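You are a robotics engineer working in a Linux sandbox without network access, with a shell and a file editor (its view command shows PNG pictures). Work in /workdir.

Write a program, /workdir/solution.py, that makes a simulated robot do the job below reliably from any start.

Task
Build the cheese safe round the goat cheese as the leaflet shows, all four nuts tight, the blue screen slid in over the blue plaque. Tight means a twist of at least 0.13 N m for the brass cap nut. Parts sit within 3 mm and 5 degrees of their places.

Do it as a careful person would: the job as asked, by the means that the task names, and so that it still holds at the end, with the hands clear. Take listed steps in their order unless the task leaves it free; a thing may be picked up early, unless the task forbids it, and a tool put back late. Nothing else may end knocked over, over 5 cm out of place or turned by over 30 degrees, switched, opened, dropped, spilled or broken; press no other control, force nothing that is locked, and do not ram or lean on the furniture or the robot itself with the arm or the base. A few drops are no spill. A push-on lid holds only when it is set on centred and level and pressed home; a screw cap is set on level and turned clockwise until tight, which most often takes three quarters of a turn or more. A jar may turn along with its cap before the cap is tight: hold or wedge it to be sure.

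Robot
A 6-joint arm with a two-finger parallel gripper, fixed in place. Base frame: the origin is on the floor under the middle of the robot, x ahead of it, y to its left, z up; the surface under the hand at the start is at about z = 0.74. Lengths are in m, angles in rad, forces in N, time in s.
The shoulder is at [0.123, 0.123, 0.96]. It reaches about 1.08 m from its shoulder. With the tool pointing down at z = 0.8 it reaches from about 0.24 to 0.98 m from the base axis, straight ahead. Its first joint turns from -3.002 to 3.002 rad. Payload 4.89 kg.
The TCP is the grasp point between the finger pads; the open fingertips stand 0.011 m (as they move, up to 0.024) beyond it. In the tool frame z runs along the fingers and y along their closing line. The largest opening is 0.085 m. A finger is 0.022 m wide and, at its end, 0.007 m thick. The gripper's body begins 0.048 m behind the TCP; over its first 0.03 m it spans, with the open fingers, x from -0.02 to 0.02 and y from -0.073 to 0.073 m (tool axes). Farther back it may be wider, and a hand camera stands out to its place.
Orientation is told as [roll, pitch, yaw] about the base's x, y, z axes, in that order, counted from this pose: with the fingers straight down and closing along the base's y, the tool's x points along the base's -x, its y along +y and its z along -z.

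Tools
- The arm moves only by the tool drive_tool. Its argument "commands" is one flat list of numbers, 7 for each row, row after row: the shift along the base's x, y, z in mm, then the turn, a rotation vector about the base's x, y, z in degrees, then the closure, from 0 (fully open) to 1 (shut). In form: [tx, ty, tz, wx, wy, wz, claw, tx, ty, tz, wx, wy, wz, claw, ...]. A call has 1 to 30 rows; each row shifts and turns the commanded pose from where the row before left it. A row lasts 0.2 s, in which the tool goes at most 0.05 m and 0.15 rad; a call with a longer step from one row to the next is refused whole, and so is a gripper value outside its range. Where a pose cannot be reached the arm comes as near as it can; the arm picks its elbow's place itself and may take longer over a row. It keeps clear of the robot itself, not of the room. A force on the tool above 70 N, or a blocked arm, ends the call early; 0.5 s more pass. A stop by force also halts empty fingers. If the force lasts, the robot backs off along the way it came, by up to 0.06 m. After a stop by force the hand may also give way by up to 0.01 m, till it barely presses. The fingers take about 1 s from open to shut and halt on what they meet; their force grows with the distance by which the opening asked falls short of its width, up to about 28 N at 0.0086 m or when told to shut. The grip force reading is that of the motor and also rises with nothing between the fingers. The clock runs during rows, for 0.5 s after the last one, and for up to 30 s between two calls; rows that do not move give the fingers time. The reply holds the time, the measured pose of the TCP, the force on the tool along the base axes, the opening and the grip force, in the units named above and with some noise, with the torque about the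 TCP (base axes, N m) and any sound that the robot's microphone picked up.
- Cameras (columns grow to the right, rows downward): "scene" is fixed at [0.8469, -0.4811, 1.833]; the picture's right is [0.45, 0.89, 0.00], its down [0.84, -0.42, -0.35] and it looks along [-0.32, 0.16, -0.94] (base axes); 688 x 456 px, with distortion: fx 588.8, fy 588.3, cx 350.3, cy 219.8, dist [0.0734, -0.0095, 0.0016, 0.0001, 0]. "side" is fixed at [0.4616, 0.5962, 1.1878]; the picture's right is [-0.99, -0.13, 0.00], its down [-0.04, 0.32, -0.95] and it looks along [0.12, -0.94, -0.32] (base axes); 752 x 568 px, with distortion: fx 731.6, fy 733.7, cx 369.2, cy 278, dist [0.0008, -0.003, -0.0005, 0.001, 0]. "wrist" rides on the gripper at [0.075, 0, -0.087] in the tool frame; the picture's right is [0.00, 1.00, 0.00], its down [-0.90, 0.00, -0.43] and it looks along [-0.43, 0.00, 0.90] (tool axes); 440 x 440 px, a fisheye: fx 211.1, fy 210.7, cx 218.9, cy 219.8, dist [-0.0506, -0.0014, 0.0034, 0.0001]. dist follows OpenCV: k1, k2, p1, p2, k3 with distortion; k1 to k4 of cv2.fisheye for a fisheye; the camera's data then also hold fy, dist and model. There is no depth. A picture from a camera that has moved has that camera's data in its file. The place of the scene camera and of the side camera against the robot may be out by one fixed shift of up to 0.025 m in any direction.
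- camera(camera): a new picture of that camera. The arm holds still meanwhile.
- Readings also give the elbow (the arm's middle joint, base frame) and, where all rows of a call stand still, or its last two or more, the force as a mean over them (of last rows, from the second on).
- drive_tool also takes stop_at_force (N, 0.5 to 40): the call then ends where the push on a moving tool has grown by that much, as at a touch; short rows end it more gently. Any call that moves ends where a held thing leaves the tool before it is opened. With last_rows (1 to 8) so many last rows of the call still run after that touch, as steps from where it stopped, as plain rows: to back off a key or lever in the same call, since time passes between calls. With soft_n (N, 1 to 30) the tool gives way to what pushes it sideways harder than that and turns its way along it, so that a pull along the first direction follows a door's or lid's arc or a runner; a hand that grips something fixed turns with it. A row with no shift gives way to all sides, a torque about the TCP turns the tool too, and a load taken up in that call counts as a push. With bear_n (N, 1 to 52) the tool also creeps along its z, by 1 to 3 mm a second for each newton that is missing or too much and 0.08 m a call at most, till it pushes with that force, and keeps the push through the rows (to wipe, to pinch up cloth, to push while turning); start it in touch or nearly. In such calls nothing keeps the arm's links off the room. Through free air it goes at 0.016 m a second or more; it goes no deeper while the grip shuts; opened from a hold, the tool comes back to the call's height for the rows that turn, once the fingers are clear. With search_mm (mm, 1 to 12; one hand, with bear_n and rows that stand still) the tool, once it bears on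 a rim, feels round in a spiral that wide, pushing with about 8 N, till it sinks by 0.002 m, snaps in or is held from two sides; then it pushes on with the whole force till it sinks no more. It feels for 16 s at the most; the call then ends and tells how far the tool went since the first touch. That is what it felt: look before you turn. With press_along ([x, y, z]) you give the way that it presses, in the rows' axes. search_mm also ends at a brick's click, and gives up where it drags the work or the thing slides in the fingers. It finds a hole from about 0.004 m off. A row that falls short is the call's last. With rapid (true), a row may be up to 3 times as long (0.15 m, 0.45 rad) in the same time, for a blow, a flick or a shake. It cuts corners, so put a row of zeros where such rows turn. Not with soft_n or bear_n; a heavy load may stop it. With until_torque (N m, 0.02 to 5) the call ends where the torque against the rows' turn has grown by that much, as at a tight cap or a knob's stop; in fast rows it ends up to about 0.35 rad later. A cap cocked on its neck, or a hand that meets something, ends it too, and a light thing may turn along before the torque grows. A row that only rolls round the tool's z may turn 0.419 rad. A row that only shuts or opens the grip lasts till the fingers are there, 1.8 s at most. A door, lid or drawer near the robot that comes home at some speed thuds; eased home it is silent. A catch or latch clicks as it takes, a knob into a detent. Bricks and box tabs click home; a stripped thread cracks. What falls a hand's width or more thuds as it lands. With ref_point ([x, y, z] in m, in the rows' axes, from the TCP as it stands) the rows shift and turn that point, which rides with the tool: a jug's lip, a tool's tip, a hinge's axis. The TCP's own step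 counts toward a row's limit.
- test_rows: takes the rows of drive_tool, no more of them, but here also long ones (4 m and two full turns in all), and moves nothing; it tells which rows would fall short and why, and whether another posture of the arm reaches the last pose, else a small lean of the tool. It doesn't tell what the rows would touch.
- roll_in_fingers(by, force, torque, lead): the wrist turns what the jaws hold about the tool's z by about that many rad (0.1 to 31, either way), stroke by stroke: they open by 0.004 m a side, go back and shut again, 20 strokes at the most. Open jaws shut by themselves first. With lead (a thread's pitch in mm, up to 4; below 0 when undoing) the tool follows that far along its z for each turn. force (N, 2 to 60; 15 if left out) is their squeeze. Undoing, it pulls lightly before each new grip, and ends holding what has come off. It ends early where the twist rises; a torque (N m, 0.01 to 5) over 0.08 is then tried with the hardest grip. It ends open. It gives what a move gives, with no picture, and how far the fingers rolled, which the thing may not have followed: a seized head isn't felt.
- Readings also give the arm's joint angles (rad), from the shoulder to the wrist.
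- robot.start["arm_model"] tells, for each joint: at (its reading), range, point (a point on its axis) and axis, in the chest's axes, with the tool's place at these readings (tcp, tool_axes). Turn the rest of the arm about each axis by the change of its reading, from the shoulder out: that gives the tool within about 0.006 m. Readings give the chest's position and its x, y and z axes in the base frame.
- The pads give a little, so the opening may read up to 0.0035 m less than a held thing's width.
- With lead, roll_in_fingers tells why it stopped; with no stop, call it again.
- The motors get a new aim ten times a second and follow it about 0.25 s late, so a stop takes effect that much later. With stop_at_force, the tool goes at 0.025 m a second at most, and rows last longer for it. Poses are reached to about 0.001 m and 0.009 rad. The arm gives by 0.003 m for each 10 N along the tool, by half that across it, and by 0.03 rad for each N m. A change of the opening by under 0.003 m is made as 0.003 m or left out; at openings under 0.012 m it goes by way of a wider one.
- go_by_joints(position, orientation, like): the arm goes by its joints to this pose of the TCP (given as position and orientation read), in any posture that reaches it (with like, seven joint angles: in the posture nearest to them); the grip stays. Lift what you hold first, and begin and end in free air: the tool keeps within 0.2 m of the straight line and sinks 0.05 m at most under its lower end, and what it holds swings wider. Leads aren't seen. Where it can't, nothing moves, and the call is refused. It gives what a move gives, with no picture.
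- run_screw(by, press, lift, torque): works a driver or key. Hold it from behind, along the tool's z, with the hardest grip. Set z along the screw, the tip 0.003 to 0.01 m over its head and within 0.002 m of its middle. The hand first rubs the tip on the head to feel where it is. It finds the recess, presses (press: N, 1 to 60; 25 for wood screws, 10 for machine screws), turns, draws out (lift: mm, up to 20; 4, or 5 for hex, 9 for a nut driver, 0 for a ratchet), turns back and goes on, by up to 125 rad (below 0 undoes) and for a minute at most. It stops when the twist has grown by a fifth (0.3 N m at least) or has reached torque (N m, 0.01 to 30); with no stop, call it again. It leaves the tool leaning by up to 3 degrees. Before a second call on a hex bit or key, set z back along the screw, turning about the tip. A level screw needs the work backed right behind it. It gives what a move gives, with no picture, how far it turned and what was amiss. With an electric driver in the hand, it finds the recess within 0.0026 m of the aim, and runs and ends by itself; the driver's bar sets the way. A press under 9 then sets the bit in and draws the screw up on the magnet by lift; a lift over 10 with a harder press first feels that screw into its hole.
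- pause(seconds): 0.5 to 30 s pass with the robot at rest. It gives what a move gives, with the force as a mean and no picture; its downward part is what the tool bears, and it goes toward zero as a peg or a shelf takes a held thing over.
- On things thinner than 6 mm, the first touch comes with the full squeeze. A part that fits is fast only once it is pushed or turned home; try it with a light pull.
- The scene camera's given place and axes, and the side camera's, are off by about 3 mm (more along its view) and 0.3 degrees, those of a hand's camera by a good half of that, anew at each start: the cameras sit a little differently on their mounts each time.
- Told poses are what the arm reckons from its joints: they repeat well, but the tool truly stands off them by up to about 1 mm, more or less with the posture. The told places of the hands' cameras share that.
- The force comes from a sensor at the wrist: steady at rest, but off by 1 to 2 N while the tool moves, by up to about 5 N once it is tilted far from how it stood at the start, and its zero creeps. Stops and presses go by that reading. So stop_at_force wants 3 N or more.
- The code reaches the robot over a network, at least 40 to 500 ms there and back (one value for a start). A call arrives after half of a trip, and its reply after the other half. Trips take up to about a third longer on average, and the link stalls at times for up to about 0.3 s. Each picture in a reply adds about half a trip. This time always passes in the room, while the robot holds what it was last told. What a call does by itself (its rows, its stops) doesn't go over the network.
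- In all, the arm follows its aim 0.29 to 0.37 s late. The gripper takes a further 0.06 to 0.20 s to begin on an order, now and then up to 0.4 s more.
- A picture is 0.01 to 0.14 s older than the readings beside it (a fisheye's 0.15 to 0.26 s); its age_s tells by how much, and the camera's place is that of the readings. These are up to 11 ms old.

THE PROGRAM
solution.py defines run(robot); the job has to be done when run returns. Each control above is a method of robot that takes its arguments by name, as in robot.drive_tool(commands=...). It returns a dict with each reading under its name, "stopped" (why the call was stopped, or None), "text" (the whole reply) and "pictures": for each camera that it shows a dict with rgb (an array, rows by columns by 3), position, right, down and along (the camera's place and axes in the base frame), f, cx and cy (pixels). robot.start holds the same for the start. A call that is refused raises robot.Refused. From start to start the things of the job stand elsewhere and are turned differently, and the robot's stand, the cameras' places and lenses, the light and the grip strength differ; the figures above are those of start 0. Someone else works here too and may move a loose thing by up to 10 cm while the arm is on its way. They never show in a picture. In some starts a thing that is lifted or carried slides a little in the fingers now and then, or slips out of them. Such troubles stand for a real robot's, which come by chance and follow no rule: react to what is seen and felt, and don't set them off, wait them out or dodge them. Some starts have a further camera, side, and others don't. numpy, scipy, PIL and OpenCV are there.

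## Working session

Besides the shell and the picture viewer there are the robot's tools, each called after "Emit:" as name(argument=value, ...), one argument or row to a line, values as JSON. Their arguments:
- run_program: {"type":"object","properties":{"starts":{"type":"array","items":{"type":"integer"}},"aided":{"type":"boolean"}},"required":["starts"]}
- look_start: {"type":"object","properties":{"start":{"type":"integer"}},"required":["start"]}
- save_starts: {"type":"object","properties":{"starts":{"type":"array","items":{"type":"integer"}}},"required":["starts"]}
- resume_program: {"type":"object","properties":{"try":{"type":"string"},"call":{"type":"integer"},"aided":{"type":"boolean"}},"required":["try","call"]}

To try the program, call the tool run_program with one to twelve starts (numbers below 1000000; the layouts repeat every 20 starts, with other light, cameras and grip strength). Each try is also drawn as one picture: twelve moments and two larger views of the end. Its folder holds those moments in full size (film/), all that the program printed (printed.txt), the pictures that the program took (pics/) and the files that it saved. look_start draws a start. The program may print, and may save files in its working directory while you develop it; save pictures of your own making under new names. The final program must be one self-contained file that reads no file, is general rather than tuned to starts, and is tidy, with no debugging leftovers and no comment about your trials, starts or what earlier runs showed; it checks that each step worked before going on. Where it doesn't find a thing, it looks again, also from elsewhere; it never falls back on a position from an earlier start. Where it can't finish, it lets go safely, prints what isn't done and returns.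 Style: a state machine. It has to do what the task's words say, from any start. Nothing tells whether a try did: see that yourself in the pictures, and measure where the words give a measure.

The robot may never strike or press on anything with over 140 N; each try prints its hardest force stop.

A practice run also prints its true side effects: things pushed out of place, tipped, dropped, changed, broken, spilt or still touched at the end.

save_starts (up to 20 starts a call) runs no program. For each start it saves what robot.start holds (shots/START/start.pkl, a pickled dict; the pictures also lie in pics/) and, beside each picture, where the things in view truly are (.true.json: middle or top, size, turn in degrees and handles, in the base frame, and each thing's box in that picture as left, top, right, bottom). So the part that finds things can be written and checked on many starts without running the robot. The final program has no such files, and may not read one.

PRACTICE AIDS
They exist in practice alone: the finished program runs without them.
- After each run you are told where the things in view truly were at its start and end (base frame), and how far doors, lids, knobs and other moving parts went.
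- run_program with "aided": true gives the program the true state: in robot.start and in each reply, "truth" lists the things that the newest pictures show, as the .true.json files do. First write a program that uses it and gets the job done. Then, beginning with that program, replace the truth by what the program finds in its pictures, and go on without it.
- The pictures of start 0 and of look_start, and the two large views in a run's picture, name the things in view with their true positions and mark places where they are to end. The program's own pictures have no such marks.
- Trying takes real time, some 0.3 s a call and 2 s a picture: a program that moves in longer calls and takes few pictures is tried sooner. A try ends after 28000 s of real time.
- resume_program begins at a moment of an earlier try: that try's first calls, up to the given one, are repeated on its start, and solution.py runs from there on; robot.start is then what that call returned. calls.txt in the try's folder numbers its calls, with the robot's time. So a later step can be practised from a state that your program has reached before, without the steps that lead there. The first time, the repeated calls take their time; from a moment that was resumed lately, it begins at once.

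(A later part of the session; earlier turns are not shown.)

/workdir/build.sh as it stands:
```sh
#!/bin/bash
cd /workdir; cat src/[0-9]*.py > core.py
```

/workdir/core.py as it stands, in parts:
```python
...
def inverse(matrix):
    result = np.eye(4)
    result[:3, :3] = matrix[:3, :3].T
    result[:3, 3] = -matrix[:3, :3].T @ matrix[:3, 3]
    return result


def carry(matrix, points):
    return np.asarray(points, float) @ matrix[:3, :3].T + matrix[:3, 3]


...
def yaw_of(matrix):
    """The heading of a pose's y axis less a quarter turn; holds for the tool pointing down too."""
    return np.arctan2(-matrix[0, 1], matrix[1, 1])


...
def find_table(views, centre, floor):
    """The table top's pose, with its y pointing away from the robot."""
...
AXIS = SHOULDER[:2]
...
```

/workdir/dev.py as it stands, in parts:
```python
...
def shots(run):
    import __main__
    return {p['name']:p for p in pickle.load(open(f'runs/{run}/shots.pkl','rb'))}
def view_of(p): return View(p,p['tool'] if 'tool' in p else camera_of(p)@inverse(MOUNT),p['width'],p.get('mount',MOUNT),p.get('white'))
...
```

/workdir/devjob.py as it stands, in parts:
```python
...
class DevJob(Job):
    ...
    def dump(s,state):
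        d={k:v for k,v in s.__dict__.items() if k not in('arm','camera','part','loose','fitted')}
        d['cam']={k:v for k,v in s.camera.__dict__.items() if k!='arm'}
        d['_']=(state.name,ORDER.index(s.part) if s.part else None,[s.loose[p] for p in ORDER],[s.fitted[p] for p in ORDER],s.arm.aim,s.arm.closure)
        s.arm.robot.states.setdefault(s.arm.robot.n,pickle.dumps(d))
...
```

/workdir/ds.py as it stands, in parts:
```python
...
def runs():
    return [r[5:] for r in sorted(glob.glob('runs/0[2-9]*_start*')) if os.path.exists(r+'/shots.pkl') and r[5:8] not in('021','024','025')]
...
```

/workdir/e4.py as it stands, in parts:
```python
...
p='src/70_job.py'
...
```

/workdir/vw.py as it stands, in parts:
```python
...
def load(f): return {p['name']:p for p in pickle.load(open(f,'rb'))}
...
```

```bash
cd /workdir; cat src/40_detect.py
```

```text
# ---------------------------------------------------------------- finding things

def surface(views, kind, points):
    """How much these points look like a kind of surface, from -1 to 1, and 0 where no view shows them."""
    total, weight = 0.0, 0.01
    for view in views:
        pixels = view.project(points)
        steepness = np.clip(unit(view.eye - points)[..., 2], 0, 1)
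        trust = sample(view.clear, pixels) * view.framed(pixels) * steepness ** 4
        total = total + trust * (2 * sample(view.map_of(kind), pixels) - 1)
        weight = weight + trust
    return (total / weight).astype(np.float32)


def plan_grid(centre, half, step, z):
    offsets = np.arange(-round(half / step), round(half / step) + 1) * step
    xs, ys = np.meshgrid(centre[0] + offsets, centre[1] + offsets, indexing='ij')
    return np.dstack([xs, ys, np.full_like(xs, z)])


def peaks(scores, least, spacing):
    """The indices of the local maxima above a level, best first."""
    found = np.argwhere((scores == ndimage.maximum_filter(scores, 2 * spacing + 1)) & (scores > least))
    kept = []
    for index in sorted(map(tuple, found), key=lambda index: -scores[index]):
        if all(np.hypot(index[0] - i, index[1] - j) > spacing for i, j in kept):
            kept.append(index)
    return kept


def spots(xs, ys):
    return np.array(list(itertools.product(xs, ys)), float)


def ring(radius, count=12):
    return np.array([radius * heading(angle)[:2] for angle in np.arange(count) * 2 * np.pi / count])


def frame(half, count=4):
    side = spots(np.linspace(-half, half, count + 1)[:-1], [-half])
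    return np.vstack([side @ level(0, 0, 0, k * QUARTER)[:2, :2].T for k in range(4)])


def search(views, probes, centre, half, floor, step, yaws=(0.0,), least=0.5):
    """Slides and turns a pattern over the table. Returns (score, pose) pairs, best first.

    A probe is (kind of surface, height in mm, spots in mm, weight); a negative weight asks for anything else.
    """
    margin = int(max(np.linalg.norm(probe[2], axis=1).max() for probe in probes) * MM / step) + 2
    size = 2 * round(half / step) + 1
    maps = [surface(views, kind, plan_grid(centre, (size // 2 + margin) * step, step, floor + z * MM))
            for kind, z, _, _ in probes]
    best, best_yaw = np.full((size, size), -9.0, np.float32), np.zeros((size, size))
    for yaw in yaws:
        scores = np.zeros((size, size), np.float32)
        for values, (_, _, places, weight) in zip(maps, probes):
            cells = np.round(places @ level(0, 0, 0, yaw)[:2, :2].T * MM / step).astype(int) + margin
            scores += sum(values[i:i + size, j:j + size] for i, j in cells) * np.float32(weight / len(cells))
        best_yaw[scores > best] = yaw
        best = np.maximum(best, scores)
    best = cv2.GaussianBlur(best, (0, 0), 0.7) / sum(abs(probe[3]) for probe in probes)
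    grid = plan_grid(centre, size // 2 * step, step, floor)
    return [(best[index], level(*grid[index], best_yaw[index])) for index in peaks(best, least, int(0.014 / step) + 1)]


def turns(degrees, period=360):
    return np.arange(0, period, degrees) * DEG


def nearest_view(views, where):
    """The view that looks most steeply down on a place that it shows."""
    point = where[:3, 3] + UP * 0.02
    return max(views, key=lambda view: unit(view.eye - point)[2] + view.sees(point[None])[0])


def find_base(views, centre, half, floor):
    """The base's pose, to within a quarter turn, in a list that is empty if it is not seen."""
    probes = [('straw', 19, frame(43), 2), ('straw', 19, frame(58), -1), ('oak', 18, frame(60), 1),
              ('oak', 18, frame(97, 6), 1), ('oak', 8, frame(116, 6), -0.5)]
    for _, where in search(views, probes, centre, half, floor, 5 * MM, turns(5, 90), 0.25)[:1]:
        where, share = fit(nearest_view(views, where), BASE, where, reaches=(7, 5, 3, 2))
        if share > 0.5:
            return [where]
    return []


def find_roof(views, centre, half, floor):
    probes = [('pine', 8, frame(96, 6), 2), ('pine', 8, frame(58), 1), ('pine', 8, frame(110, 6), -1)]
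    for _, where in search(views, probes, centre, half, floor, 5 * MM, turns(4, 90), 0.25)[:1]:
        view = nearest_view(views, where)
        where, _ = fit(view, Shape(ROOF.solids[:1], 'wood'), where, reaches=(8, 5, 3, 2))
        slot = np.array([(x, -PITCH, 8) for x in range(-60, 61, 10)]) * MM
        sides = [where @ level(0, 0, 0, k * QUARTER) for k in range(4)]
        marks = [surface(views, 'pine', carry(side, slot)).mean() for side in sides]
        where, share = fit(view, ROOF, sides[np.argmin(marks)], reaches=(3, 2))
        if share > 0.5 and np.sort(marks)[1] - min(marks) > 0.4:
            return [where]
    return []


def rack_slot(rack, slot):
    return rack @ level(0, RACK_SLOTS[slot] * MM, 5 * MM)


def find_rack(views, centre, half, floor, filled):
    """The rack's pose; filled tells which slots hold a screen, the last one being the blue screen's."""
    rails = range(-60, 61, 15)
    probes = [('dark', 32, np.vstack([frame(70), frame(40)]), 2), ('dark', 16, frame(92), -1)]
    if any(filled[:3]):
        probes.append(('pine', 124, spots(rails, [y for y, full in zip(RACK_SLOTS[:3], filled) if full]), 1.5))
    if filled[3]:
        probes += [('blue', 121, spots(rails, RACK_SLOTS[3:]), 1), ('blue', 155, spots((-15, 0, 15), RACK_SLOTS[3:]), 0.5)]
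    for _, where in search(views, probes, centre, half, floor, 5 * MM, turns(6), 0.1)[:1]:
        yaws = yaw_of(where) + np.arange(-8, 9) * DEG
        for _, where in search(views, probes, where[:3, 3], 0.014, floor, 2 * MM, yaws, 0.3)[:1]:
            return where
    return None


def find_table(views, centre, floor):
    """The table top's pose, with its y pointing away from the robot."""
    half = TABLE_TOP.points.max(axis=0)[:2] / MM
    probes = [('table', 0, frame(1, 16) * (half + margin), weight) for margin, weight in ((-15, 1), (15, -1))]
    yaws = bearing(centre) - QUARTER + np.arange(-60, 61, 2) * DEG
    _, spot = search(views, probes, centre, 0.5, floor, 10 * MM, yaws, -1)[0]
    return fit_level(views, TABLE_TOP, spot)[0]


def find_leaflet(views, centre, half, floor):
    probes = []
    for up, drawn, blank, weight in ((45, (-118, -101, -84, 80, 103, 126), (-180, -155, -45, 25, 45, 160, 185), 2),
                                     (125, (-155, -52, 52), (-103, 103, 135, 165), 1),
                                     (205, (-155, -52, 25, 52, 80, 155), (-108,), 0.5)):
        y, z = -94 + up * np.cos(55 * DEG), up * np.sin(55 * DEG)
        probes += [('print', z, spots(drawn, (y - 7, y + 7)), weight), ('table', z, spots(blank, (y - 7, y + 7)), weight)]
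    yaws = bearing(centre) - QUARTER + np.arange(-48, 49, 4) * DEG
    for _, spot in search(views, probes, centre, half, floor, 8 * MM, yaws, 0.55)[:1]:
        where, share = fit_level(views, LEAFLET_FACE, spot @ level(0, 8 * MM, 0))
        return where if share > 0.4 else spot
    return None


def distinct(poses, spacing):
    """The poses without those that lie close to an earlier one."""
    kept = []
    for where in poses:
        if all(apart(where, other) > spacing for other in kept):
            kept.append(where)
    return kept


def find_nuts(views, centre, half, floor):
    probes = [('brass', 12, np.vstack([ring(3, 6), [(0, 0)]]), 2), ('brass', 12, ring(20), -1)]
    found = [(unit(view.eye - where[:3, 3])[2], where) for view in views
             for _, where in search([view], probes, centre, half, floor, 2.5 * MM, least=0.3)[:10]
             if view.sees(carry(where, [NUT.middle]))[0]]
    return distinct([where for _, where in sorted(found, key=lambda pair: -pair[0])], 0.017)


def bright_disc(view, centre, half, floor, ground):
    """The best match, as (score, pose), of a pale disc like the cheese's top that is brighter than all round it."""
    step = 2.5 * MM
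    grid = plan_grid(centre, half + 0.045, step, floor + 32 * MM)
    pixels = view.project(grid)
    light, around = (sample(view.map_of(kind), pixels) for kind in ('light', ground))
    pale = sample(np.maximum(view.map_of('table'), view.map_of('rind')), pixels)

    def at(values, spot):
        return np.roll(values, tuple(-np.round(spot * MM / step).astype(int)), (0, 1))

    rim = np.mean([np.clip((at(light, 20 * spot) - at(light, 31 * spot)) / 0.05, -1, 1) for spot in ring(1, 16)], axis=0)
    colour = np.mean([at(pale, 15 * spot) + at(np.maximum(pale, around), 45 * spot) for spot in ring(1, 16)], axis=0) / 2
    steep = sample(view.clear, pixels) * view.framed(pixels) * (unit(view.eye - grid)[..., 2] > 0.8)
    scores = cv2.GaussianBlur(rim * colour ** 2 * steep, (0, 0), 0.8)[18:-18, 18:-18]
    return scores.max(), level(*grid[18:-18, 18:-18].reshape(-1, 3)[scores.argmax(), :2], floor)


def find_cheese(views, centre, half, floor):
    """The cheese is told by its shape, or, where the hand shades it, by its colour."""
    ground = 'base' if floor > TABLE + 0.01 else 'table'
    score, where = max((bright_disc(view, centre, half, floor, ground) for view in views), key=lambda pair: pair[0])
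    if score > 0.8:
        return [where]
    probes = [('rind', 32, np.vstack([ring(10, 6), ring(20)]), 2), (ground, 10, ring(40, 16), 1)]
    return [where for _, where in search(views, probes, centre, half, floor, 3 * MM, least=0.45)[:1]]


def find_bores(view, centre, half, floor):
    """Dark dots in oak at the height of a standing post's top."""
    step = 1.25 * MM
    grid = plan_grid(centre, half, step, floor + 124 * MM)
    pixels = view.project(grid)
    light, oak = sample(view.map_of('light'), pixels), sample(view.map_of('oak'), pixels)
    radius = np.hypot(*np.mgrid[-8:9, -8:9]) * step
    core, rim = (zone.astype(np.float32) / zone.sum() for zone in (radius < 2.1 * MM, (radius > 6 * MM) & (radius < 9.5 * MM)))
    darkest_rim = cv2.erode(light, (rim > 0).astype(np.uint8))
    scores = (1 - cv2.filter2D(light, -1, core) / np.maximum(darkest_rim, 0.05)) * cv2.filter2D(oak, -1, rim) ** 2
    scores *= sample(view.clear, pixels) * view.framed(pixels) * (unit(view.eye - grid)[..., 2] > 0.55)
    return [level(*grid[index][:2], floor) for index in peaks(scores, 0.1, 12)[:16]]


def groove_mark(view, side):
    """How clearly a post shows a groove on its +x side: as a stripe down that face, or else as a notch in its top."""
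    def contrast(groove, beside):
        groove, beside = (np.log(view.colours(carry(side, np.multiply(points, MM))) + 0.05) for points in (groove, beside))
        return np.linalg.norm(groove - beside.mean(axis=0), axis=1).mean()

    heights = [z for z in range(60, 115, 6) if view.sees(carry(side, np.array([(15, -9, z), (15, 9, z)]) * MM)).all()]
    if len(heights) > 2 and unit(carry(inverse(side), view.eye) - (15 * MM, 0, 90 * MM))[0] > 0.15:
        return np.mean([contrast([(15, y, z) for y in (-2.5, 0, 2.5)], [(15, -9, z), (15, 9, z)]) for z in heights])
    return contrast([(x, y, 124) for x in (12, 13.5) for y in (-2, 0, 2)], [(12.5, -8.5, 124), (12.5, 8.5, 124), (8, 0, 124)])


def fit_post(view, where):
    """A standing post's pose from its bore's place, with its grooves facing its x and y, and the share of edges met."""
    top = Shape(POST_BODY, None, rectangle(0, 0, 15, 15, 124, 'any'))
    where = max((where @ level(0, 0, 0, yaw) for yaw in turns(6, 90)), key=lambda option: evidence(view, top, option))
    where, _ = fit(view, POST_BLANK, where, reaches=(3, 2))
    sides = [where @ level(0, 0, 0, k * QUARTER) for k in range(4)]
    marks = np.array([groove_mark(view, side) for side in sides])
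    return fit(view, POST, sides[np.argmax(marks + np.roll(marks, -1))], reaches=(2,))


def find_posts(views, centre, half, floor):
    """The poses of the standing posts."""
    body = np.array([(x, y, z) for z in (122, 100, 75, 50, 25) for x, y in ring(7, 4)]) * MM
    found = []
    for where in [bore for view in views for bore in find_bores(view, centre, half, floor)]:
        points = carry(where, body)
        showing = {view: points[seen] for view in views for seen in [view.sees(points)] if seen[:8].all()}
        if not showing or any(apart(where, other) < 0.02 for other in found):
            continue
        if min(sample(view.map_of('wood'), view.project(seen)).mean() for view, seen in showing.items()) > 0.7:
            where, share = fit_post(nearest_view(showing, where), where)
            if share > 0.55:
                found.append(where)
    return found


def lying(shape):
    """The pose, from the spot under its middle, of an upright shape that has fallen along x."""
    return pose((-shape.middle[2], 0, shape.points[:, 0].max()), (0, QUARTER, 0))


def find_lying_posts(views, centre, half, floor):
    lengths = range(-50, 51, 20)
    probes = [('oak', 22, spots(lengths, (-7, 7)), 2), ('oak', 15, spots(lengths, (-32, 32)), -1), ('oak', 15, spots((-80, 80), (-7, 7)), -0.5)]
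    found = []
    for _, spot in search(views, probes, centre, half, floor, 4 * MM, turns(6, 180), 0.5)[:8]:
        view = nearest_view(views, spot)
        where, share = fit(view, POST_OUTLINE, spot @ lying(POST), reaches=(7, 5, 3, 2))
        if share > 0.6 and view.sees(carry(where, POST.wire)).mean() > 0.7:
            found.append(where)
    return distinct(found, 0.03)


def frames_round(view, hole):
    """The poses of a screen's frame whose window would show as this contour."""
    outline = cv2.convexHull(view.rays(hole))
    corners = cv2.approxPolyDP(outline, 0.04 * cv2.arcLength(outline, True), True)
    if len(corners) != 4 or cv2.contourArea(corners) > 1.3 * cv2.contourArea(view.rays(hole)):
        return []
    window = np.array([a for a, _, _ in FRAME.marks])
    solutions = [cv2.solvePnPGeneric(window * (1, 1, 0), np.roll(corners[::-1], k, axis=0), np.eye(3), None, flags=cv2.SOLVEPNP_IPPE)
                 for k in (0, 1)]
    return [view.camera @ pose(place.ravel(), turn.ravel()) @ level(0, 0, -window[0, 2])
            for _, rotations, places, _ in solutions for turn, place in zip(rotations, places) if np.isfinite(turn).all()]


def fit_frame(view, where, floor):
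    """Refines the pose of a screen's frame, which lies flat or leans on something. Returns it with the share of edges met."""
    where, share = fit(view, FRAME, where, (5 * MM, 5 * MM, 10 * MM, 0.1, 0.1, 0.05), (4, 3, 2))
    if tilt_of(where) < 5 * DEG and where[2, 3] < floor + 12 * MM:
        where = level(*where[:2, 3], floor + 3 * MM, yaw_of(where))
        return fit(view, FRAME, where, reaches=(4, 3, 2))
    return where, share


def windows(view, kind):
    """The contours of the holes in a kind of surface. What shows through a mesh is darker, so brightness helps to tell them."""
    for least in (0, 0.3, 0.45, 0.6):
        mask = (view.map_of(kind) * view.clear > 0.4) & (view.map_of('light') > least)
        contours, nesting = cv2.findContours(mask.astype(np.uint8), cv2.RETR_CCOMP, cv2.CHAIN_APPROX_NONE)
        yield from (contour for k, contour in enumerate(contours) if nesting[0, k, 3] >= 0 and cv2.contourArea(contour) > 300)


def find_frames(views, kind, centre, half, floor):
    """The poses of screens' frames with this kind of surface, the clearest first."""
    rim, mesh = (np.insert(frame(1) * size, 2, 3, axis=1) * MM for size in ((61.5, 52.5), (30, 25)))
    found = []
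    for view in views:
        known = [(where @ inverse(ON_FRAME))[:3, 3] for shape, where in view.things if PANE in shape.solids]
        for rough in [where for hole in windows(view, kind) for where in frames_round(view, hole)]:
            line = unit(rough[:3, 3] - view.eye)
            is_known = any(np.linalg.norm(np.cross(line, middle - view.eye)) < 0.022 for middle in known)
            if is_known or np.abs(rough[:2, 3] - centre[:2]).max() > half or not -0.04 < rough[2, 3] - floor < 0.2:
                continue
            where, share = fit_frame(view, rough, floor)
            is_alike = surface([view], kind, carry(where, rim)).mean() > 0.5 > 1 + surface([view], 'straw', carry(where, mesh)).mean()
            if share > 0.75 and is_alike and view.sees(carry(where, rim)).mean() > 0.7:
                found.append((misfit(view, FRAME, where) + 2 * np.linalg.norm(view.eye - where[:3, 3]), where))
    return distinct([where for _, where in sorted(found, key=lambda pair: pair[0])], 0.05)


def plaque_mark(view, side):
    """How much cooler in colour the middle of the base's -y side is than its ends, or None if that is hidden."""
    warmths = []
    for xs in (range(-28, 29, 4), [*range(-72, -47, 4), *range(48, 73, 4)]):
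        face = carry(side, np.array([(x, -104.5, z) for x in xs for z in (8, 11)]) * MM)
        seen = view.sees(face)
        if seen.mean() < 0.3:
            return None
        colours = view.colours(face[seen]) + 0.02
        warmths.append(np.log(colours[:, 0] / colours[:, 2]).mean())
    return warmths[1] - warmths[0]
```

```bash
cd /workdir; cat devshim.py devjob.py ev.sh; ./build.sh; cp core.py solution.py; python3 -m py_compile solution.py
```

```text
# ================================================================ DEV
import pickle, time
np.set_printoptions(suppress=True, linewidth=200, precision=2)
class Rec:
    def __init__(s, robot):
        s.r=robot; s.start=robot.start; s.Refused=robot.Refused; s.shots=[]; s.n=0; s.last=robot.start; s.truth=list(robot.start.get('truth',[])); s.tag=''
        s.f=open('log.txt','w')
    def log(s,*a): print(*a,file=s.f,flush=True)
    def __getattr__(s,name):
        def call(**kw):
            s.n+=1
            r=getattr(s.r,name)(**kw)
            if name=='camera':
                p=dict(r['pictures'][kw['camera']]); p['name']='%d'%s.n; p['tag']=s.tag; p['read']={k:v for k,v in r.items() if k!='pictures'}; p['width']=s.last['gripper_width']; p['last']={k:v for k,v in s.last.items() if k!='pictures'}
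                s.shots.append(p)
                if 'truth' in r: s.truth=r['truth']
            elif name!='test_rows':
                s.last=r
                c=kw.get('commands'); o={k:v for k,v in kw.items() if k!='commands'}
                extra=' | '.join(l for l in r['text'].split('\n') if not l.startswith(('time','position','orientation','force:','ft_torque','gripper_','joint','elbow','chest','truth','mean force')))
                extra=extra.replace("the force on the tool changed by as much as was asked; the commanded pose now lies on the row's line, as far along as the tool got",'touch')
                s.log('  #%d'%s.n,name[:5],len(c)//7 if c else '',*o.values(),'z %.1f'%(r['position'][2]*1000),'F',r.get('mean force',r['force']),'w %.1f'%(r['gripper_width']*1000),r['gripper_force'],extra[:500])
            return r
        return call
    def save(s): pickle.dump(s.shots,open('shots.pkl','wb'))
def tp(x): return level(x['centre'][0],x['centre'][1],x['foot_top_z'][0],x['yaw']*DEG)
def tp(x): return level(x['centre'][0],x['centre'][1],x['foot_top_z'][0],x['yaw']*DEG)
TRUE={'post':'grooved post','cheese':'dry goat cheese','fly screen':'fly screen','roof':'slotted roof board','nut':'brass cap nut','blue screen':'blue sliding screen'}
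def six(m): return 'None' if m is None else '(%.1f %.1f %.1f | %.0f %.0f %.0f)'%(*(m[:3,3]*1000),*(turn_of(m)*1000))
_fit=fit; SH=[]
def fit(*a,**k):
    r=_fit(*a,**k); SH.append(round(float(r[1]),2)); return r
class DevJob(Job):
    def step(s,state):
        R=s.arm.robot; R.tag=state.name+':'+(s.part.name if s.part else '')
        R.log('==',R.tag,'call',R.n,'t %.0f'%s.arm.reading['time'])
        s.dump(state); s.cur=state.name
        return super().step(state)
    def retry(s,state,reason):
        s.arm.robot.log('   RETRY',s.part and s.part.name,s.cur,'->',state.name,'#%d'%s.arm.robot.n,reason)
        if 'none is seen' in str(reason):
            s.misses=getattr(s,'misses',0)+1
            if s.misses%2==0:
                s.arm.robot.log('   SKIP',s.part.name); k=s.open_seats(s.part)[0]; s.fitted[s.part][k]=s.part.seats[k]; s.setbacks=0; return State.CHOOSE
        if s.held is not None and state is State.RECOVER and not s.holding():
            R=s.arm.robot; R.log('   DROP',s.part.name,'from',(s.arm.told@s.held)[:3,3]*1000-(0,0,740),'origin',s.where[:2,3]*1000,'base',s.base[:2,3]*1000,'t %.1f'%(s.arm.reading['time']-s.t0))
            R.camera(camera='scene'); R.log('   NOW',[(x['centre'],x['tilt']) for x in R.truth if x['name']==TRUE[s.part.name] and (x['tilt']>3 or np.linalg.norm(x['centre'][:2]-s.arm.told[:2,3])<0.06)])
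        return super().retry(state,reason)
    def dump(s,state):
        d={k:v for k,v in s.__dict__.items() if k not in('arm','camera','part','loose','fitted')}
        d['cam']={k:v for k,v in s.camera.__dict__.items() if k!='arm'}
        d['_']=(state.name,ORDER.index(s.part) if s.part else None,[s.loose[p] for p in ORDER],[s.fitted[p] for p in ORDER],s.arm.aim,s.arm.closure)
        s.arm.robot.states.setdefault(s.arm.robot.n,pickle.dumps(d))
    def restore(s,b):
        d=pickle.loads(b); state,part,loose,fitted,s.arm.aim,s.arm.closure=d.pop('_'); s.camera.__dict__.update(d.pop('cam')); s.__dict__.update(d)
        s.part=None if part is None else ORDER[part]; s.loose=dict(zip(ORDER,loose)); s.fitted=dict(zip(ORDER,fitted)); return State[state]
    def look(s):
        v=super().look(); R=s.arm.robot
        R.shots[-1].update(tool=v.tool,mount=s.camera.mount,white=s.camera.white,gripped=s.gripped,base=s.base,held=s.held,where=s.where,seat=s.seat,aim=s.arm.aim,part=s.part and s.part.name,floor=s.floor,fitted=[dict(s.fitted[p]) for p in ORDER],loose=[list(s.loose[p]) for p in ORDER],rack=s.rack,leaflet=s.leaflet)
        if s.held is not None:
            c=carry(v.tool@s.held,s.part.shape.middle); x=s.true_part(c)
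            if x is not None and isinstance(s.part,FlyScreen):
                e=v.tool[:3,:3].T@(x['centre']-c)*1000
                if np.abs(e).max()>2.5: R.log('   SCREEN OFF #%d'%R.n,e,x['tilt'])
        return v
    def true_part(s,near):
        c=[x for x in s.arm.robot.truth if x['name']==TRUE[s.part.name]]
        return min(c,key=lambda x:np.linalg.norm(np.subtract(x['centre'],near))) if c else None
    def check_hold(s,v):
        R=s.arm.robot; g=s.held; r=super().check_hold(v)
        c=carry(v.tool@s.held,s.part.shape.middle); x=s.true_part(c); s.te=None if x is None else (v.tool[:3,:3].T@(x['centre']-c)*1000,x['tilt'])
        ch=s.held@inverse(g); sl=np.linalg.norm(ch[:3,3])>0.002 or np.linalg.norm(turn_of(ch))>0.015
        if sl or (x is not None and np.abs(s.te[0]).max()>2.5 and not isinstance(s.part,FlyScreen)): R.log('   SLID' if sl else '   MISS',s.part.name,s.cur,'#%d'%R.n,six(ch),r,'true-est',s.te)
        return r
    def done(s,seat):
        if s.part.name==STOP: s.arm.robot.log('   NOTE done',s.part.name); super().done(seat); return State.END if not s.open_seats(s.part) else State.CHOOSE
        return super().done(seat)
    def track_safe(s,v):
        b0=s.base; r=super().track_safe(v); R=s.arm.robot
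        x=[x for x in R.truth if x['name']=='cheese safe base']
        R.log('   track #%d'%R.n,SH[-1],(inverse(b0)@s.base)[:3,3]*1000,'true-est',(np.array(x[0]['centre'][:2])-s.base[:2,3])*1000 if x else None)
        return r
    def lower(s):
        r=super().lower(); s.arm.robot.log('   lower',s.part.name,'%.1f'%s.height()); return r
    def seen_at(s,v):
        part,seat=s.part,s.seat; SH.clear(); r=super().seen_at(v); x=s.true_part(carry(s.base@seat,part.shape.middle))
        s.arm.robot.log('   seen',part.name,'#%d'%s.arm.robot.n,SH,six(r),'true',x and (carry(inverse(s.base@seat),x['centre'])-part.shape.middle)*1000); return r
    def lift(s):
        s.t0=s.arm.reading['time']; return super().lift()
    def survey(s):
        r=super().survey(); s.arm.robot.log('   stock',[len(s.loose[p]) for p in ORDER],s.leaflet is not None); return r
    def plan(s,ways):
        r=super().plan(ways)
        if r and (s.seat is None or abs(lean_of(s.hold)[1])>0.3): s.arm.robot.log('   plan',s.part.name,'hold x %.0f lean %.0f'%(s.hold[0,3]*1000,np.degrees(lean_of(s.hold)[1])),s.slot)
        return r
    def way_to_edge(s):
        fr=super().way_to_edge(); x=s.true_part(s.part.middle(s.where)); f=lambda f:(np.r_[(inverse(s.table)@f)[:2,3]*1000,np.degrees(yaw_of(inverse(s.table)@f))]).round()
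        s.arm.robot.log('   NOTE drag',len(fr),f(fr[0]),f(fr[-1]),'tilt %.0f'%np.degrees(tilt_of(s.where)),'true-est',x and ((x['centre']-s.part.middle(s.where))*1000,x['tilt'])); return fr
    def grasp(s):
        x=s.true_part(s.part.middle(s.where))
        if x is not None and (not is_upright(s.where) or x['tilt']>3): s.arm.robot.log('   NOTE lying true-est',(x['centre']-s.part.middle(s.where))*1000,x['tilt'],x['yaw'],'%.0f'%np.degrees(yaw_of(s.where)))
        return super().grasp()
    def travel(s,goal):
        key=s.part and (s.part.name,len(s.fitted[s.part]))
        if s.cur=='ALIGN' and key in INJECT and key not in s.__dict__.setdefault('injected',[]):
            s.injected.append(key); poses=s.arm.route(goal,s.cruising_height()); f=INJECT[key]
            if f is None: f=np.random.default_rng(int(s.base[0,3]*1e5)+len(s.injected)).uniform(0.1,0.75)
            s.arm.follow(poses[:max(1,int(f*len(poses)))]); s.arm.grip((s.part.width+8)*MM); s.arm.robot.pause(seconds=1); raise Setback('injected drop')
        super().travel(goal)
INJECT={}; STOP=None
def run(robot):
    R=Rec(robot); R.states={}
    job=DevJob(R); state=State.FIND_BASE
    if RESUME:
        R.n=RESUME[1]; state=job.restore(pickle.load(open('/workdir/runs/%s/states.pkl'%RESUME[0],'rb'))[R.n])
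    try:
        while state is not State.END: state=job.step(state)
    finally:
        R.save(); pickle.dump(R.states,open('states.pkl','wb'))
#!/bin/bash
for d in "$@"; do echo "#### $d"; grep -E '^   (RETRY|SLID|MISS|DROP|NOW|SKIP|SCREEN|plan|stock|NOTE)|heard|Traceback|Error' runs/$d/log.txt | sed 's/array//; s/true-est/te/; s/ \+/ /g; s/the commanded.*//' | awk '{k=$1 $2 $3 $4; if(k==p && ($1=="RETRY"||$1=="SCREEN")) n++; else n=0; p=k; if(n<2) print}' | cut -c1-${W:-150}; done
```

Emit:
run_program(
  starts=[5000,5001],
)

```text
start 5000: the program ran to its end; ended at 1453 s after 389 calls; force stops 0; side effects: none; picture: runs/036_start5000/film.png
truly, at the start (base frame, m): cheese safe base middle [0.534, -0.334, 0.817], turned -126.0 degrees; grooved post middle [0.75, -0.394, 0.802], turned 8.0 degrees; grooved post middle [0.629, -0.18, 0.802], turned -70.0 degrees; grooved post middle [0.849, -0.318, 0.802], turned -121.0 degrees; grooved post middle [0.698, -0.185, 0.802], turned 131.0 degrees; fly screen middle [0.765, -0.085, 0.805], turned -33.0 degrees; fly screen middle [0.785, -0.053, 0.805], turned -33.0 degrees; fly screen middle [0.806, -0.021, 0.805], turned -33.0 degrees; blue sliding screen middle [0.827, 0.01, 0.824], turned -33.0 degrees; slotted roof board middle [0.38, -0.537, 0.758], turned -136.0 degrees; dry goat cheese middle [0.417, -0.797, 0.756], turned 143.0 degrees; brass cap nut middle [0.264, -0.694, 0.751], turned -140.0 degrees; brass cap nut middle [0.719, -0.459, 0.751], turned 135.0 degrees; brass cap nut middle [0.179, -0.54, 0.751], turned 160.0 degrees; brass cap nut middle [0.604, -0.558, 0.751], turned -9.0 degrees; screen holder middle [0.796, -0.037, 0.756], turned -123.0 degrees
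truly, at the end (base frame, m): cheese safe base middle [0.533, -0.332, 0.817], turned -127.0 degrees; grooved post middle [0.421, -0.348, 0.816], turned -37.0 degrees; grooved post middle [0.516, -0.22, 0.816], turned -127.0 degrees; grooved post middle [0.645, -0.316, 0.816], turned 143.0 degrees; grooved post middle [0.548, -0.444, 0.816], turned 53.0 degrees; fly screen middle [0.581, -0.268, 0.818], turned -37.0 degrees; fly screen middle [0.485, -0.396, 0.818], turned -37.0 degrees; fly screen middle [0.597, -0.381, 0.818], turned -127.0 degrees; blue sliding screen middle [0.469, -0.284, 0.837], turned -127.0 degrees; slotted roof board middle [0.533, -0.332, 0.896], turned -127.0 degrees; dry goat cheese middle [0.534, -0.332, 0.774], turned 166.0 degrees; brass cap nut middle [0.517, -0.22, 0.898], turned -99.0 degrees; brass cap nut middle [0.421, -0.348, 0.898], turned 96.0 degrees; brass cap nut middle [0.645, -0.316, 0.898], turned -163.0 degrees; brass cap nut middle [0.549, -0.444, 0.898], turned -44.0 degrees
fly screen: it has to be gripped anew
The cheese safe is built.

start 5001: the program ran to its end; ended at 1520 s after 419 calls; force stops 0; side effects: none; picture: runs/036_start5001/film.png
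truly, at the start (base frame, m): cheese safe base middle [0.349, -0.443, 0.817], turned 46.0 degrees; grooved post middle [0.51, -0.504, 0.802], turned 166.0 degrees; grooved post middle [0.552, -0.371, 0.802], turned -170.0 degrees; grooved post middle [0.464, -0.355, 0.802], turned -139.0 degrees; grooved post middle [0.528, -0.427, 0.802], turned -55.0 degrees; fly screen middle [0.664, -0.262, 0.805], turned -38.0 degrees; fly screen middle [0.687, -0.232, 0.805], turned -38.0 degrees; fly screen middle [0.711, -0.202, 0.805], turned -38.0 degrees; blue sliding screen middle [0.734, -0.172, 0.824], turned -38.0 degrees; slotted roof board middle [0.212, -0.676, 0.758], turned -140.0 degrees; dry goat cheese middle [0.101, -0.803, 0.756], turned 118.0 degrees; brass cap nut middle [0.452, -0.566, 0.751], turned -47.0 degrees; brass cap nut middle [0.481, -0.593, 0.751], turned -178.0 degrees; brass cap nut middle [0.378, -0.858, 0.751], turned -69.0 degrees; brass cap nut middle [0.048, -0.635, 0.751], turned 114.0 degrees; leaflet middle [0.63, -0.717, 0.873], turned -141.0 degrees
truly, at the end (base frame, m): cheese safe base middle [0.349, -0.441, 0.817], turned 46.0 degrees; grooved post middle [0.236, -0.444, 0.816], turned -43.0 degrees; grooved post middle [0.347, -0.328, 0.816], turned -134.0 degrees; grooved post middle [0.463, -0.44, 0.816], turned 136.0 degrees; grooved post middle [0.351, -0.555, 0.816], turned 46.0 degrees; fly screen middle [0.405, -0.385, 0.818], turned -44.0 degrees; fly screen middle [0.294, -0.499, 0.818], turned -44.0 degrees; fly screen middle [0.291, -0.386, 0.818], turned -134.0 degrees; blue sliding screen middle [0.406, -0.497, 0.837], turned -134.0 degrees; slotted roof board middle [0.348, -0.442, 0.896], turned 46.0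 degrees; dry goat cheese middle [0.349, -0.441, 0.774], turned 149.0 degrees; brass cap nut middle [0.236, -0.444, 0.898], turned 65.0 degrees; brass cap nut middle [0.462, -0.439, 0.898], turned -138.0 degrees; brass cap nut middle [0.347, -0.328, 0.898], turned -50.0 degrees; brass cap nut middle [0.351, -0.554, 0.898], turned 132.0 degrees
cheese: stopped in row 23: the held thing left the tool; the commanded pose is now the measured one
cheese: it is not on its seat
fly screen: it has to be gripped anew
The cheese safe is built.
```

```bash
cd /workdir; cp solution.py old/safe_036.py; ls runs | tail -5; python3 - <<'E'
import pickle
s=pickle.load(open('shots/1000/start.pkl','rb'))
print(s['arm_model'])
print(s['joint angles'] if 'joint angles' in s else s.keys())
E
grep -n "out of reach" runs/035_start18/log.txt | cut -c1-600 | head
```

```text
033_start18
034_start18
035_start18
036_start5000
036_start5001
{'at': [-0.23894, 0.0082, 0.0, 1.82544, 1.8305, 1.56957, -0.23702], 'range': [[-2.96706, 2.96706], [-1.65806, 1.95477], [0.0, 0.0], [0.03491, 2.86234], [-1.15192, 4.76475], [-2.96706, 2.96706], [-3.05433, 3.05433]], 'point': [[0.06, 0.0, 0.0], [0.0927, 0.1341, 0.0], [0.0927, 0.1341, 0.0], [0.065, 0.006, 0.425], [0.4328, -0.0836, 0.3231], [0.4629, 0.0398, 0.3231], [0.5597, 0.0163, 0.2228]], 'axis': [[0.0, 0.0, 1.0], [0.2366, 0.9716, 0.0], [0.0, 0.0, 0.0], [0.2366, 0.9716, 0.0], [-0.2366, -0.9716, 0.0], [-0.9716, 0.2366, 0.0031], [-0.0027, 0.0019, -1.0]], 'slides': [False, False, False, False, False, False, False], 'tcp': [0.5594, 0.0166, 0.0808], 'tool_axes': [[-1.0, 0.0019, 0.0027], [0.0019, 1.0, 0.0019], [-0.0027, 0.0019, -1.0]]}
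[-0.239, 0.009, 0.0, 1.826, 1.831, 1.569, -0.237]
443:  #512 drive 12 z 955.7 F [4.0, -6.7, 1.3] w 36.0 0.2 out of reach, approached as far as the arm can: row 4 (row 4: joint 4 at its end (1 is at the shoulder); short by 0.006 m and 0.0 rad)
444:  #513 drive 30 6 z 947.3 F [2.7, -6.1, 0.9] w 36.0 0.0 out of reach, approached as far as the arm can: row 3 (row 3: joint 4 at its end (1 is at the shoulder); short by 0.006 m and 0.017 rad)
445:  #514 drive 14 6 z 939.1 F [3.2, -5.8, 0.3] w 36.0 0.1 out of reach, approached as far as the arm can: row 3 (row 3: joint 4 at its end (1 is at the shoulder); short by 0.006 m and 0.017 rad)
450:  #517 drive 8 z 941.0 F [4.2, -6.3, 0.3] w 18.8 0.0 out of reach, approached as far as the arm can: row 3 (row 3: joint 4 at its end (1 is at the shoulder); short by 0.01 m and 0.0 rad)
468:  #529 drive 12 z 955.9 F [3.4, -6.9, 0.2] w 36.0 0.1 out of reach, approached as far as the arm can: row 4 (row 4: joint 4 at its end (1 is at the shoulder); short by 0.006 m and 0.0 rad)
469:  #530 drive 30 6 z 947.7 F [2.4, -6.0, 0.9] w 36.0 0.1 out of reach, approached as far as the arm can: row 3 (row 3: joint 4 at its end (1 is at the shoulder); short by 0.007 m and 0.017 rad)
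470:  #531 drive 14 6 z 939.1 F [3.5, -6.4, 1.7] w 36.0 0.0 out of reach, approached as far as the arm can: row 3 (row 3: joint 4 at its end (1 is at the shoulder); short by 0.006 m and 0.017 rad)
475:  #534 drive 8 z 940.7 F [3.1, -6.7, 0.0] w 18.8 0.1 out of reach, approached as far as the arm can: row 3 (row 3: joint 4 at its end (1 is at the shoulder); short by 0.01 m and 0.0 rad)
493:  #546 drive 12 z 956.1 F [3.8, -6.4, 1.3] w 36.0 0.0 out of reach, approached as far as the arm can: row 4 (row 4: joint 4 at its end (1 is at the shoulder); short by 0.006 m and 0.0 rad)
494:  #547 drive 30 6 z 947.8 F [3.2, -6.6, 1.2] w 36.0 0.1 out of reach, approached as far as the arm can: row 3 (row 3: joint 4 at its end (1 is at the shoulder); short by 0.007 m and 0.017 rad)
```

```bash
cd /workdir; cat t27.py t5.py ds.py; cat x4.py | head -60; grep -E "NOTE|RETRY|==" runs/035_start18/log.txt | cut -c1-170 | head -70
```

```text
from t5 import *
j=load_job('032_start18',242); S=shots('032_start18'); V=[view_of(S[n]) for n in ('244','246','248')]
j.table=find_table(V,j.base[:3,3],j.floor); print(six(j.table))
t0=time.time(); r=j.spot(FLY_SCREENS,V,j.base[:3,3],0.65,1); print([six(w) for w in r],time.time()-t0)
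j.where=j.spot(FLY_SCREENS,[view_of(S['242'])],r[0][:3,3],0.13,1)[0]; print(j.hold_in_plane(j.where)); t0=time.time()
fr=j.way_to_edge(); print(time.time()-t0); print([tuple((np.r_[(inverse(j.table)@f)[:2,3]*1000,np.degrees(yaw_of(inverse(j.table)@f))]).round().astype(int).tolist()) for f in fr])
from dev import *
import core
class R: 
    start={'orientation':[0,0,0],'position':[0.6,0,1]}
def load_job(run,call):
    d=pickle.loads(pickle.load(open(f'runs/{run}/states.pkl','rb'))[call]); s=Job(R)
    state,part,loose,fitted,s.arm.aim,s.arm.closure=d.pop('_'); s.camera.__dict__.update(d.pop('cam')); s.__dict__.update(d)
    s.part=None if part is None else ORDER[part]; s.loose=dict(zip(ORDER,loose)); s.fitted=dict(zip(ORDER,fitted)); return s
if __name__=='__main__':
  st=pickle.load(open('runs/025_start17/states.pkl','rb')); print([k for k in st if 430<k<445])
  for c in (438,441):
    j=load_job('025_start17',c); t=j.arm.aim; d=distances(links_of(t),j.obstacles()); print(c,six(t),np.degrees(lean_of(t)),(d*1000).round(0),(links_of(t)[6]*1000).round(0),(links_of(t)[-1]*1000).round(0))
from dev import *
import glob,os
def runs():
    return [r[5:] for r in sorted(glob.glob('runs/0[2-9]*_start*')) if os.path.exists(r+'/shots.pkl') and r[5:8] not in('021','024','025')]
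def truth0(S,name):
    out=[]
    for p in S.values():
        if p['tag'].startswith(('FIND','CALIB','SURVEY:')) and p['tag'].endswith(':'):
            for x in p['read'].get('truth',[]):
                if x['name']==name and all(np.linalg.norm(np.subtract(x['centre'],y['centre']))>0.005 for y in out): out.append(x)
    return out
def bright(S,level_):
    """views with the gain raised so that the table is at level_"""
    ps=list(S.values()); tb=np.median([table_white(p['rgb'].astype(np.float32))[1] for p in ps if p['tag']=='SURVEY:'])
    g=1 if level_ is None or tb>240 else level_/tb
    def pic(p): q=dict(p); q['rgb']=np.clip(p['rgb']*g,0,255); return q
    white=table_white(pic(ps[0])['rgb'].astype(np.float32))[0]
    def view(p): return View(pic(p),p['tool'] if 'tool' in p else camera_of(p)@inverse(MOUNT),p['width'],p.get('mount',MOUNT),white)
    return view,white
def run(robot):
    R=Rec(robot); R.states={}; job=DevJob(R)
    R.n=RESUME[1]; job.restore(pickle.load(open('/workdir/runs/%s/states.pkl'%RESUME[0],'rb'))[R.n]); arm=job.arm; job.cur='x'; arm.aim=arm.told; arm.closure=1
    w=pose((0.634,-0.357,0.743))@level(0,0,0,-12*DEG)@pose(turn=(90*DEG,0,0))@pose(-PANE.points.mean(axis=0))
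    try:
        v=job.look_at(carry(w,FLY_SCREEN.middle),0.2,-13*DEG)
        w,sh=fit(v,Shape([PANE],'any'),w); print(six(w),sh)
        # tool normal to the screen, closing along the screen's x
        def tool(x,z,h,op):
            m=np.eye(4); m[:3,:3]=np.array([(0,0,-1),(1,0,0),(0,-1,0)]).T; m[:3,3]=(x*MM,h*MM+fingertip(op*MM),z*MM)
            a=w@m; b=a@pose(turn=(0,0,np.pi)); return a if abs(twist_of(a))<abs(twist_of(b)) else b
        for x,z in ((0,60),(61,60),(0,110),(30,40),(85,60)):
            job.travel(tool(x,z,25,0)) if x==0 and z==60 else arm.move(tool(x,z,25,0),0.02)
            arm.creep(tool(x,z,8,0),3.5,2*MM)
            ok=arm.creep(tool(x,z,-8,0),3,0.5*MM)
            print('touch',x,z,ok,carry(inverse(w)@arm.told,(0,0,fingertip(0)))*1000,arm.reading['force'])
            arm.move(tool(x,z,25,0),0.01)
        arm.grip(26*MM); arm.move(tool(61.5,70,25,26),0.02); arm.creep(tool(61.5,70,8,26),3.5,2*MM)
        ok=arm.creep(tool(61.5,70,-3,26),3,0.5*MM); print('pinch',ok,carry(inverse(w)@arm.told,(0,0,fingertip(.026)))*1000)
        job.look(); arm.grip(0); print(arm.opening,arm.reading['gripper_force']); job.look()
        arm.rise(0.04,0.005); print(arm.opening,arm.reading['gripper_force']); job.look(); R.camera(camera='scene'); print([x for x in R.truth if 'fly' in x['name'] and x['tilt']])
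    finally: R.save()
== SURVEY:fly screen call 242 t 516
== CHOOSE:fly screen call 248 t 526
== LOCATE:fly screen call 248 t 526
== REACH_IN:fly screen call 250 t 532
== DRAG:fly screen call 250 t 532
   NOTE drag 67 [-200.  -30.  -58.] [-521. -338.   15.] tilt 74 true-est (array([-0.1 ,  0.36, -0.03]), 106)
   RETRY fly screen DRAG -> LOCATE #254 it has to be dragged to the edge of the table
== LOCATE:fly screen call 254 t 547
== REACH_IN:fly screen call 256 t 549
== DRAG:fly screen call 256 t 549
   NOTE drag 67 [-196.  -29.  -56.] [-521. -338.   15.] tilt 90 true-est (array([-0.32,  0.02,  0.58]), 90)
   RETRY fly screen DRAG -> LOCATE #261 it has to be dragged to the edge of the table
== LOCATE:fly screen call 261 t 571
== REACH_IN:fly screen call 263 t 575
== DRAG:fly screen call 263 t 575
   NOTE drag 41 [-432.   58.   27.] [-521. -338.   15.] tilt 90 true-est (array([-0.2 , -0.47,  0.58]), 90)
   RETRY fly screen DRAG -> LOCATE #268 it has to be dragged to the edge of the table
== LOCATE:fly screen call 268 t 596
== REACH_IN:fly screen call 270 t 602
== DRAG:fly screen call 270 t 602
   NOTE drag 14 [-531. -211.   37.] [-521. -338.   15.] tilt 90 true-est (array([ 0.19, -0.38,  0.58]), 90)
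   RETRY fly screen DRAG -> LOCATE #274 it has to be dragged to the edge of the table
== LOCATE:fly screen call 274 t 616
== REACH_IN:fly screen call 276 t 619
== DRAG:fly screen call 276 t 619
   NOTE drag 6 [-529. -291.   36.] [-521. -338.   15.] tilt 90 true-est (array([-0.84,  0.02,  0.58]), 90)
   RETRY fly screen DRAG -> LOCATE #280 it has to be dragged to the edge of the table
== LOCATE:fly screen call 280 t 632
== REACH_IN:fly screen call 282 t 636
== DRAG:fly screen call 282 t 636
   NOTE drag 2 [-528. -331.   35.] [-521. -338.   15.] tilt 90 true-est (array([0.1 , 0.12, 0.58]), 90)
   RETRY fly screen DRAG -> LOCATE #286 it has to be dragged to the edge of the table
== LOCATE:fly screen call 286 t 648
== REACH_IN:fly screen call 288 t 652
== DRAG:fly screen call 288 t 652
   NOTE drag 2 [-527. -332.   34.] [-521. -338.   15.] tilt 90 true-est (array([-0.18, -0.34,  0.58]), 90)
   RETRY fly screen DRAG -> LOCATE #292 it has to be dragged to the edge of the table
== LOCATE:fly screen call 292 t 664
== REACH_IN:fly screen call 294 t 668
== DRAG:fly screen call 294 t 668
   NOTE drag 2 [-527. -332.   34.] [-521. -338.   15.] tilt 90 true-est (array([-0.23, -0.17,  0.58]), 90)
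   RETRY fly screen DRAG -> LOCATE #298 it has to be dragged to the edge of the table
== LOCATE:fly screen call 298 t 680
== REACH_IN:fly screen call 300 t 684
== DRAG:fly screen call 300 t 684
   NOTE drag 2 [-526. -333.   34.] [-521. -338.   15.] tilt 90 true-est (array([-0.14, -0.2 ,  0.58]), 90)
   RETRY fly screen DRAG -> LOCATE #304 it has to be dragged to the edge of the table
== LOCATE:fly screen call 304 t 696
== REACH_IN:fly screen call 306 t 700
== DRAG:fly screen call 306 t 700
   NOTE drag 2 [-526. -333.   34.] [-521. -338.   15.] tilt 90 true-est (array([-0.01, -0.3 ,  0.58]), 90)
   RETRY fly screen DRAG -> LOCATE #310 it has to be dragged to the edge of the table
== LOCATE:fly screen call 310 t 712
== REACH_IN:fly screen call 312 t 716
== DRAG:fly screen call 312 t 716
   NOTE drag 2 [-526. -333.   34.] [-521. -338.   15.] tilt 90 true-est (array([-0.56, -0.11,  0.58]), 90)
   RETRY fly screen DRAG -> LOCATE #316 it has to be dragged to the edge of the table
== LOCATE:fly screen call 316 t 728
== REACH_IN:fly screen call 318 t 731
== DRAG:fly screen call 318 t 731
   NOTE drag 2 [-526. -334.   34.] [-521. -338.   15.] tilt 90 true-est (array([-0.14, -0.26,  0.58]), 90)
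   RETRY fly screen DRAG -> LOCATE #322 it has to be dragged to the edge of the table
== LOCATE:fly screen call 322 t 744
== REACH_IN:fly screen call 324 t 747
== DRAG:fly screen call 324 t 747
   NOTE drag 2 [-526. -334.   34.] [-521. -338.   15.] tilt 90 true-est (array([-0.19, -0.41,  0.58]), 90)
   RETRY fly screen DRAG -> LOCATE #328 it has to be dragged to the edge of the table
== LOCATE:fly screen call 328 t 760
== REACH_IN:fly screen call 330 t 763
== DRAG:fly screen call 330 t 763
```

```bash
cd /workdir; cat > t28.py <<'E'
from t5 import *
import ds,glob,os
T={}
for r in ds.runs():
    n=int(r.split('start')[1])%20
    if n in T: continue
    S=shots(r); ps=[p for p in S.values() if p['tag']=='SURVEY:']
    if len(ps)<3: continue
    V=[view_of(p) for p in ps]; t=find_table(V,ps[0]['base'][:3,3],ps[0]['floor']); T[n]=(t,r)
for n in sorted(T):
    t=T[n][0]; o=carry(inverse(t),[*AXIS,0.74]); print(n,T[n][1],'yaw %.0f'%np.degrees(yaw_of(t)),'axis in table frame: along %.0f, from edge %.0f'%(o[0]*1000,-o[1]*1000-360), 'origin', (carry(inverse(t),[0,0,0.74])*1000).round())
pickle.dump(T,open('tables.pkl','wb'))
E
python3 t28.py
```

```text
0 027_start100 yaw -135 axis in table frame: along 107, from edge 427 origin [ 150. -829.    1.]
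1 022_start21 yaw -135 axis in table frame: along -93, from edge 378 origin [ -50. -780.    0.]
2 027_start102 yaw -135 axis in table frame: along 7, from edge 377 origin [  50. -780.    1.]
3 022_start23 yaw -90 axis in table frame: along -50, from edge 211 origin [ -50. -631.    1.]
4 020_start4 yaw -135 axis in table frame: along 8, from edge 327 origin [  51. -729.    1.]
5 020_start5 yaw -135 axis in table frame: along 58, from edge 377 origin [ 100. -780.    0.]
6 020_start6 yaw -135 axis in table frame: along -92, from edge 327 origin [ -50. -730.   -0.]
7 020_start7 yaw -135 axis in table frame: along -42, from edge 428 origin [   0. -830.   -0.]
8 020_start8 yaw -90 axis in table frame: along -1, from edge 211 origin [  -1. -631.   -0.]
9 020_start9 yaw -135 axis in table frame: along 57, from edge 378 origin [ 100. -780.    1.]
10 020_start10 yaw -90 axis in table frame: along 150, from edge 210 origin [ 150. -630.    1.]
11 020_start11 yaw -135 axis in table frame: along 58, from edge 377 origin [ 101. -779.   -0.]
12 022_start12 yaw -135 axis in table frame: along -92, from edge 328 origin [ -50. -730.   -0.]
13 022_start13 yaw -135 axis in table frame: along 7, from edge 328 origin [  50. -730.   -1.]
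14 022_start14 yaw -135 axis in table frame: along -92, from edge 378 origin [ -49. -780.    1.]
15 022_start15 yaw -135 axis in table frame: along -43, from edge 277 origin [  -1. -680.   -1.]
16 022_start16 yaw -135 axis in table frame: along 59, from edge 278 origin [ 101. -680.    2.]
17 022_start17 yaw -135 axis in table frame: along -42, from edge 275 origin [   1. -678.    1.]
18 022_start18 yaw -135 axis in table frame: along -43, from edge 329 origin [  -1. -731.    1.]
19 022_start19 yaw -135 axis in table frame: along 57, from edge 377 origin [  99. -780.    1.]
```

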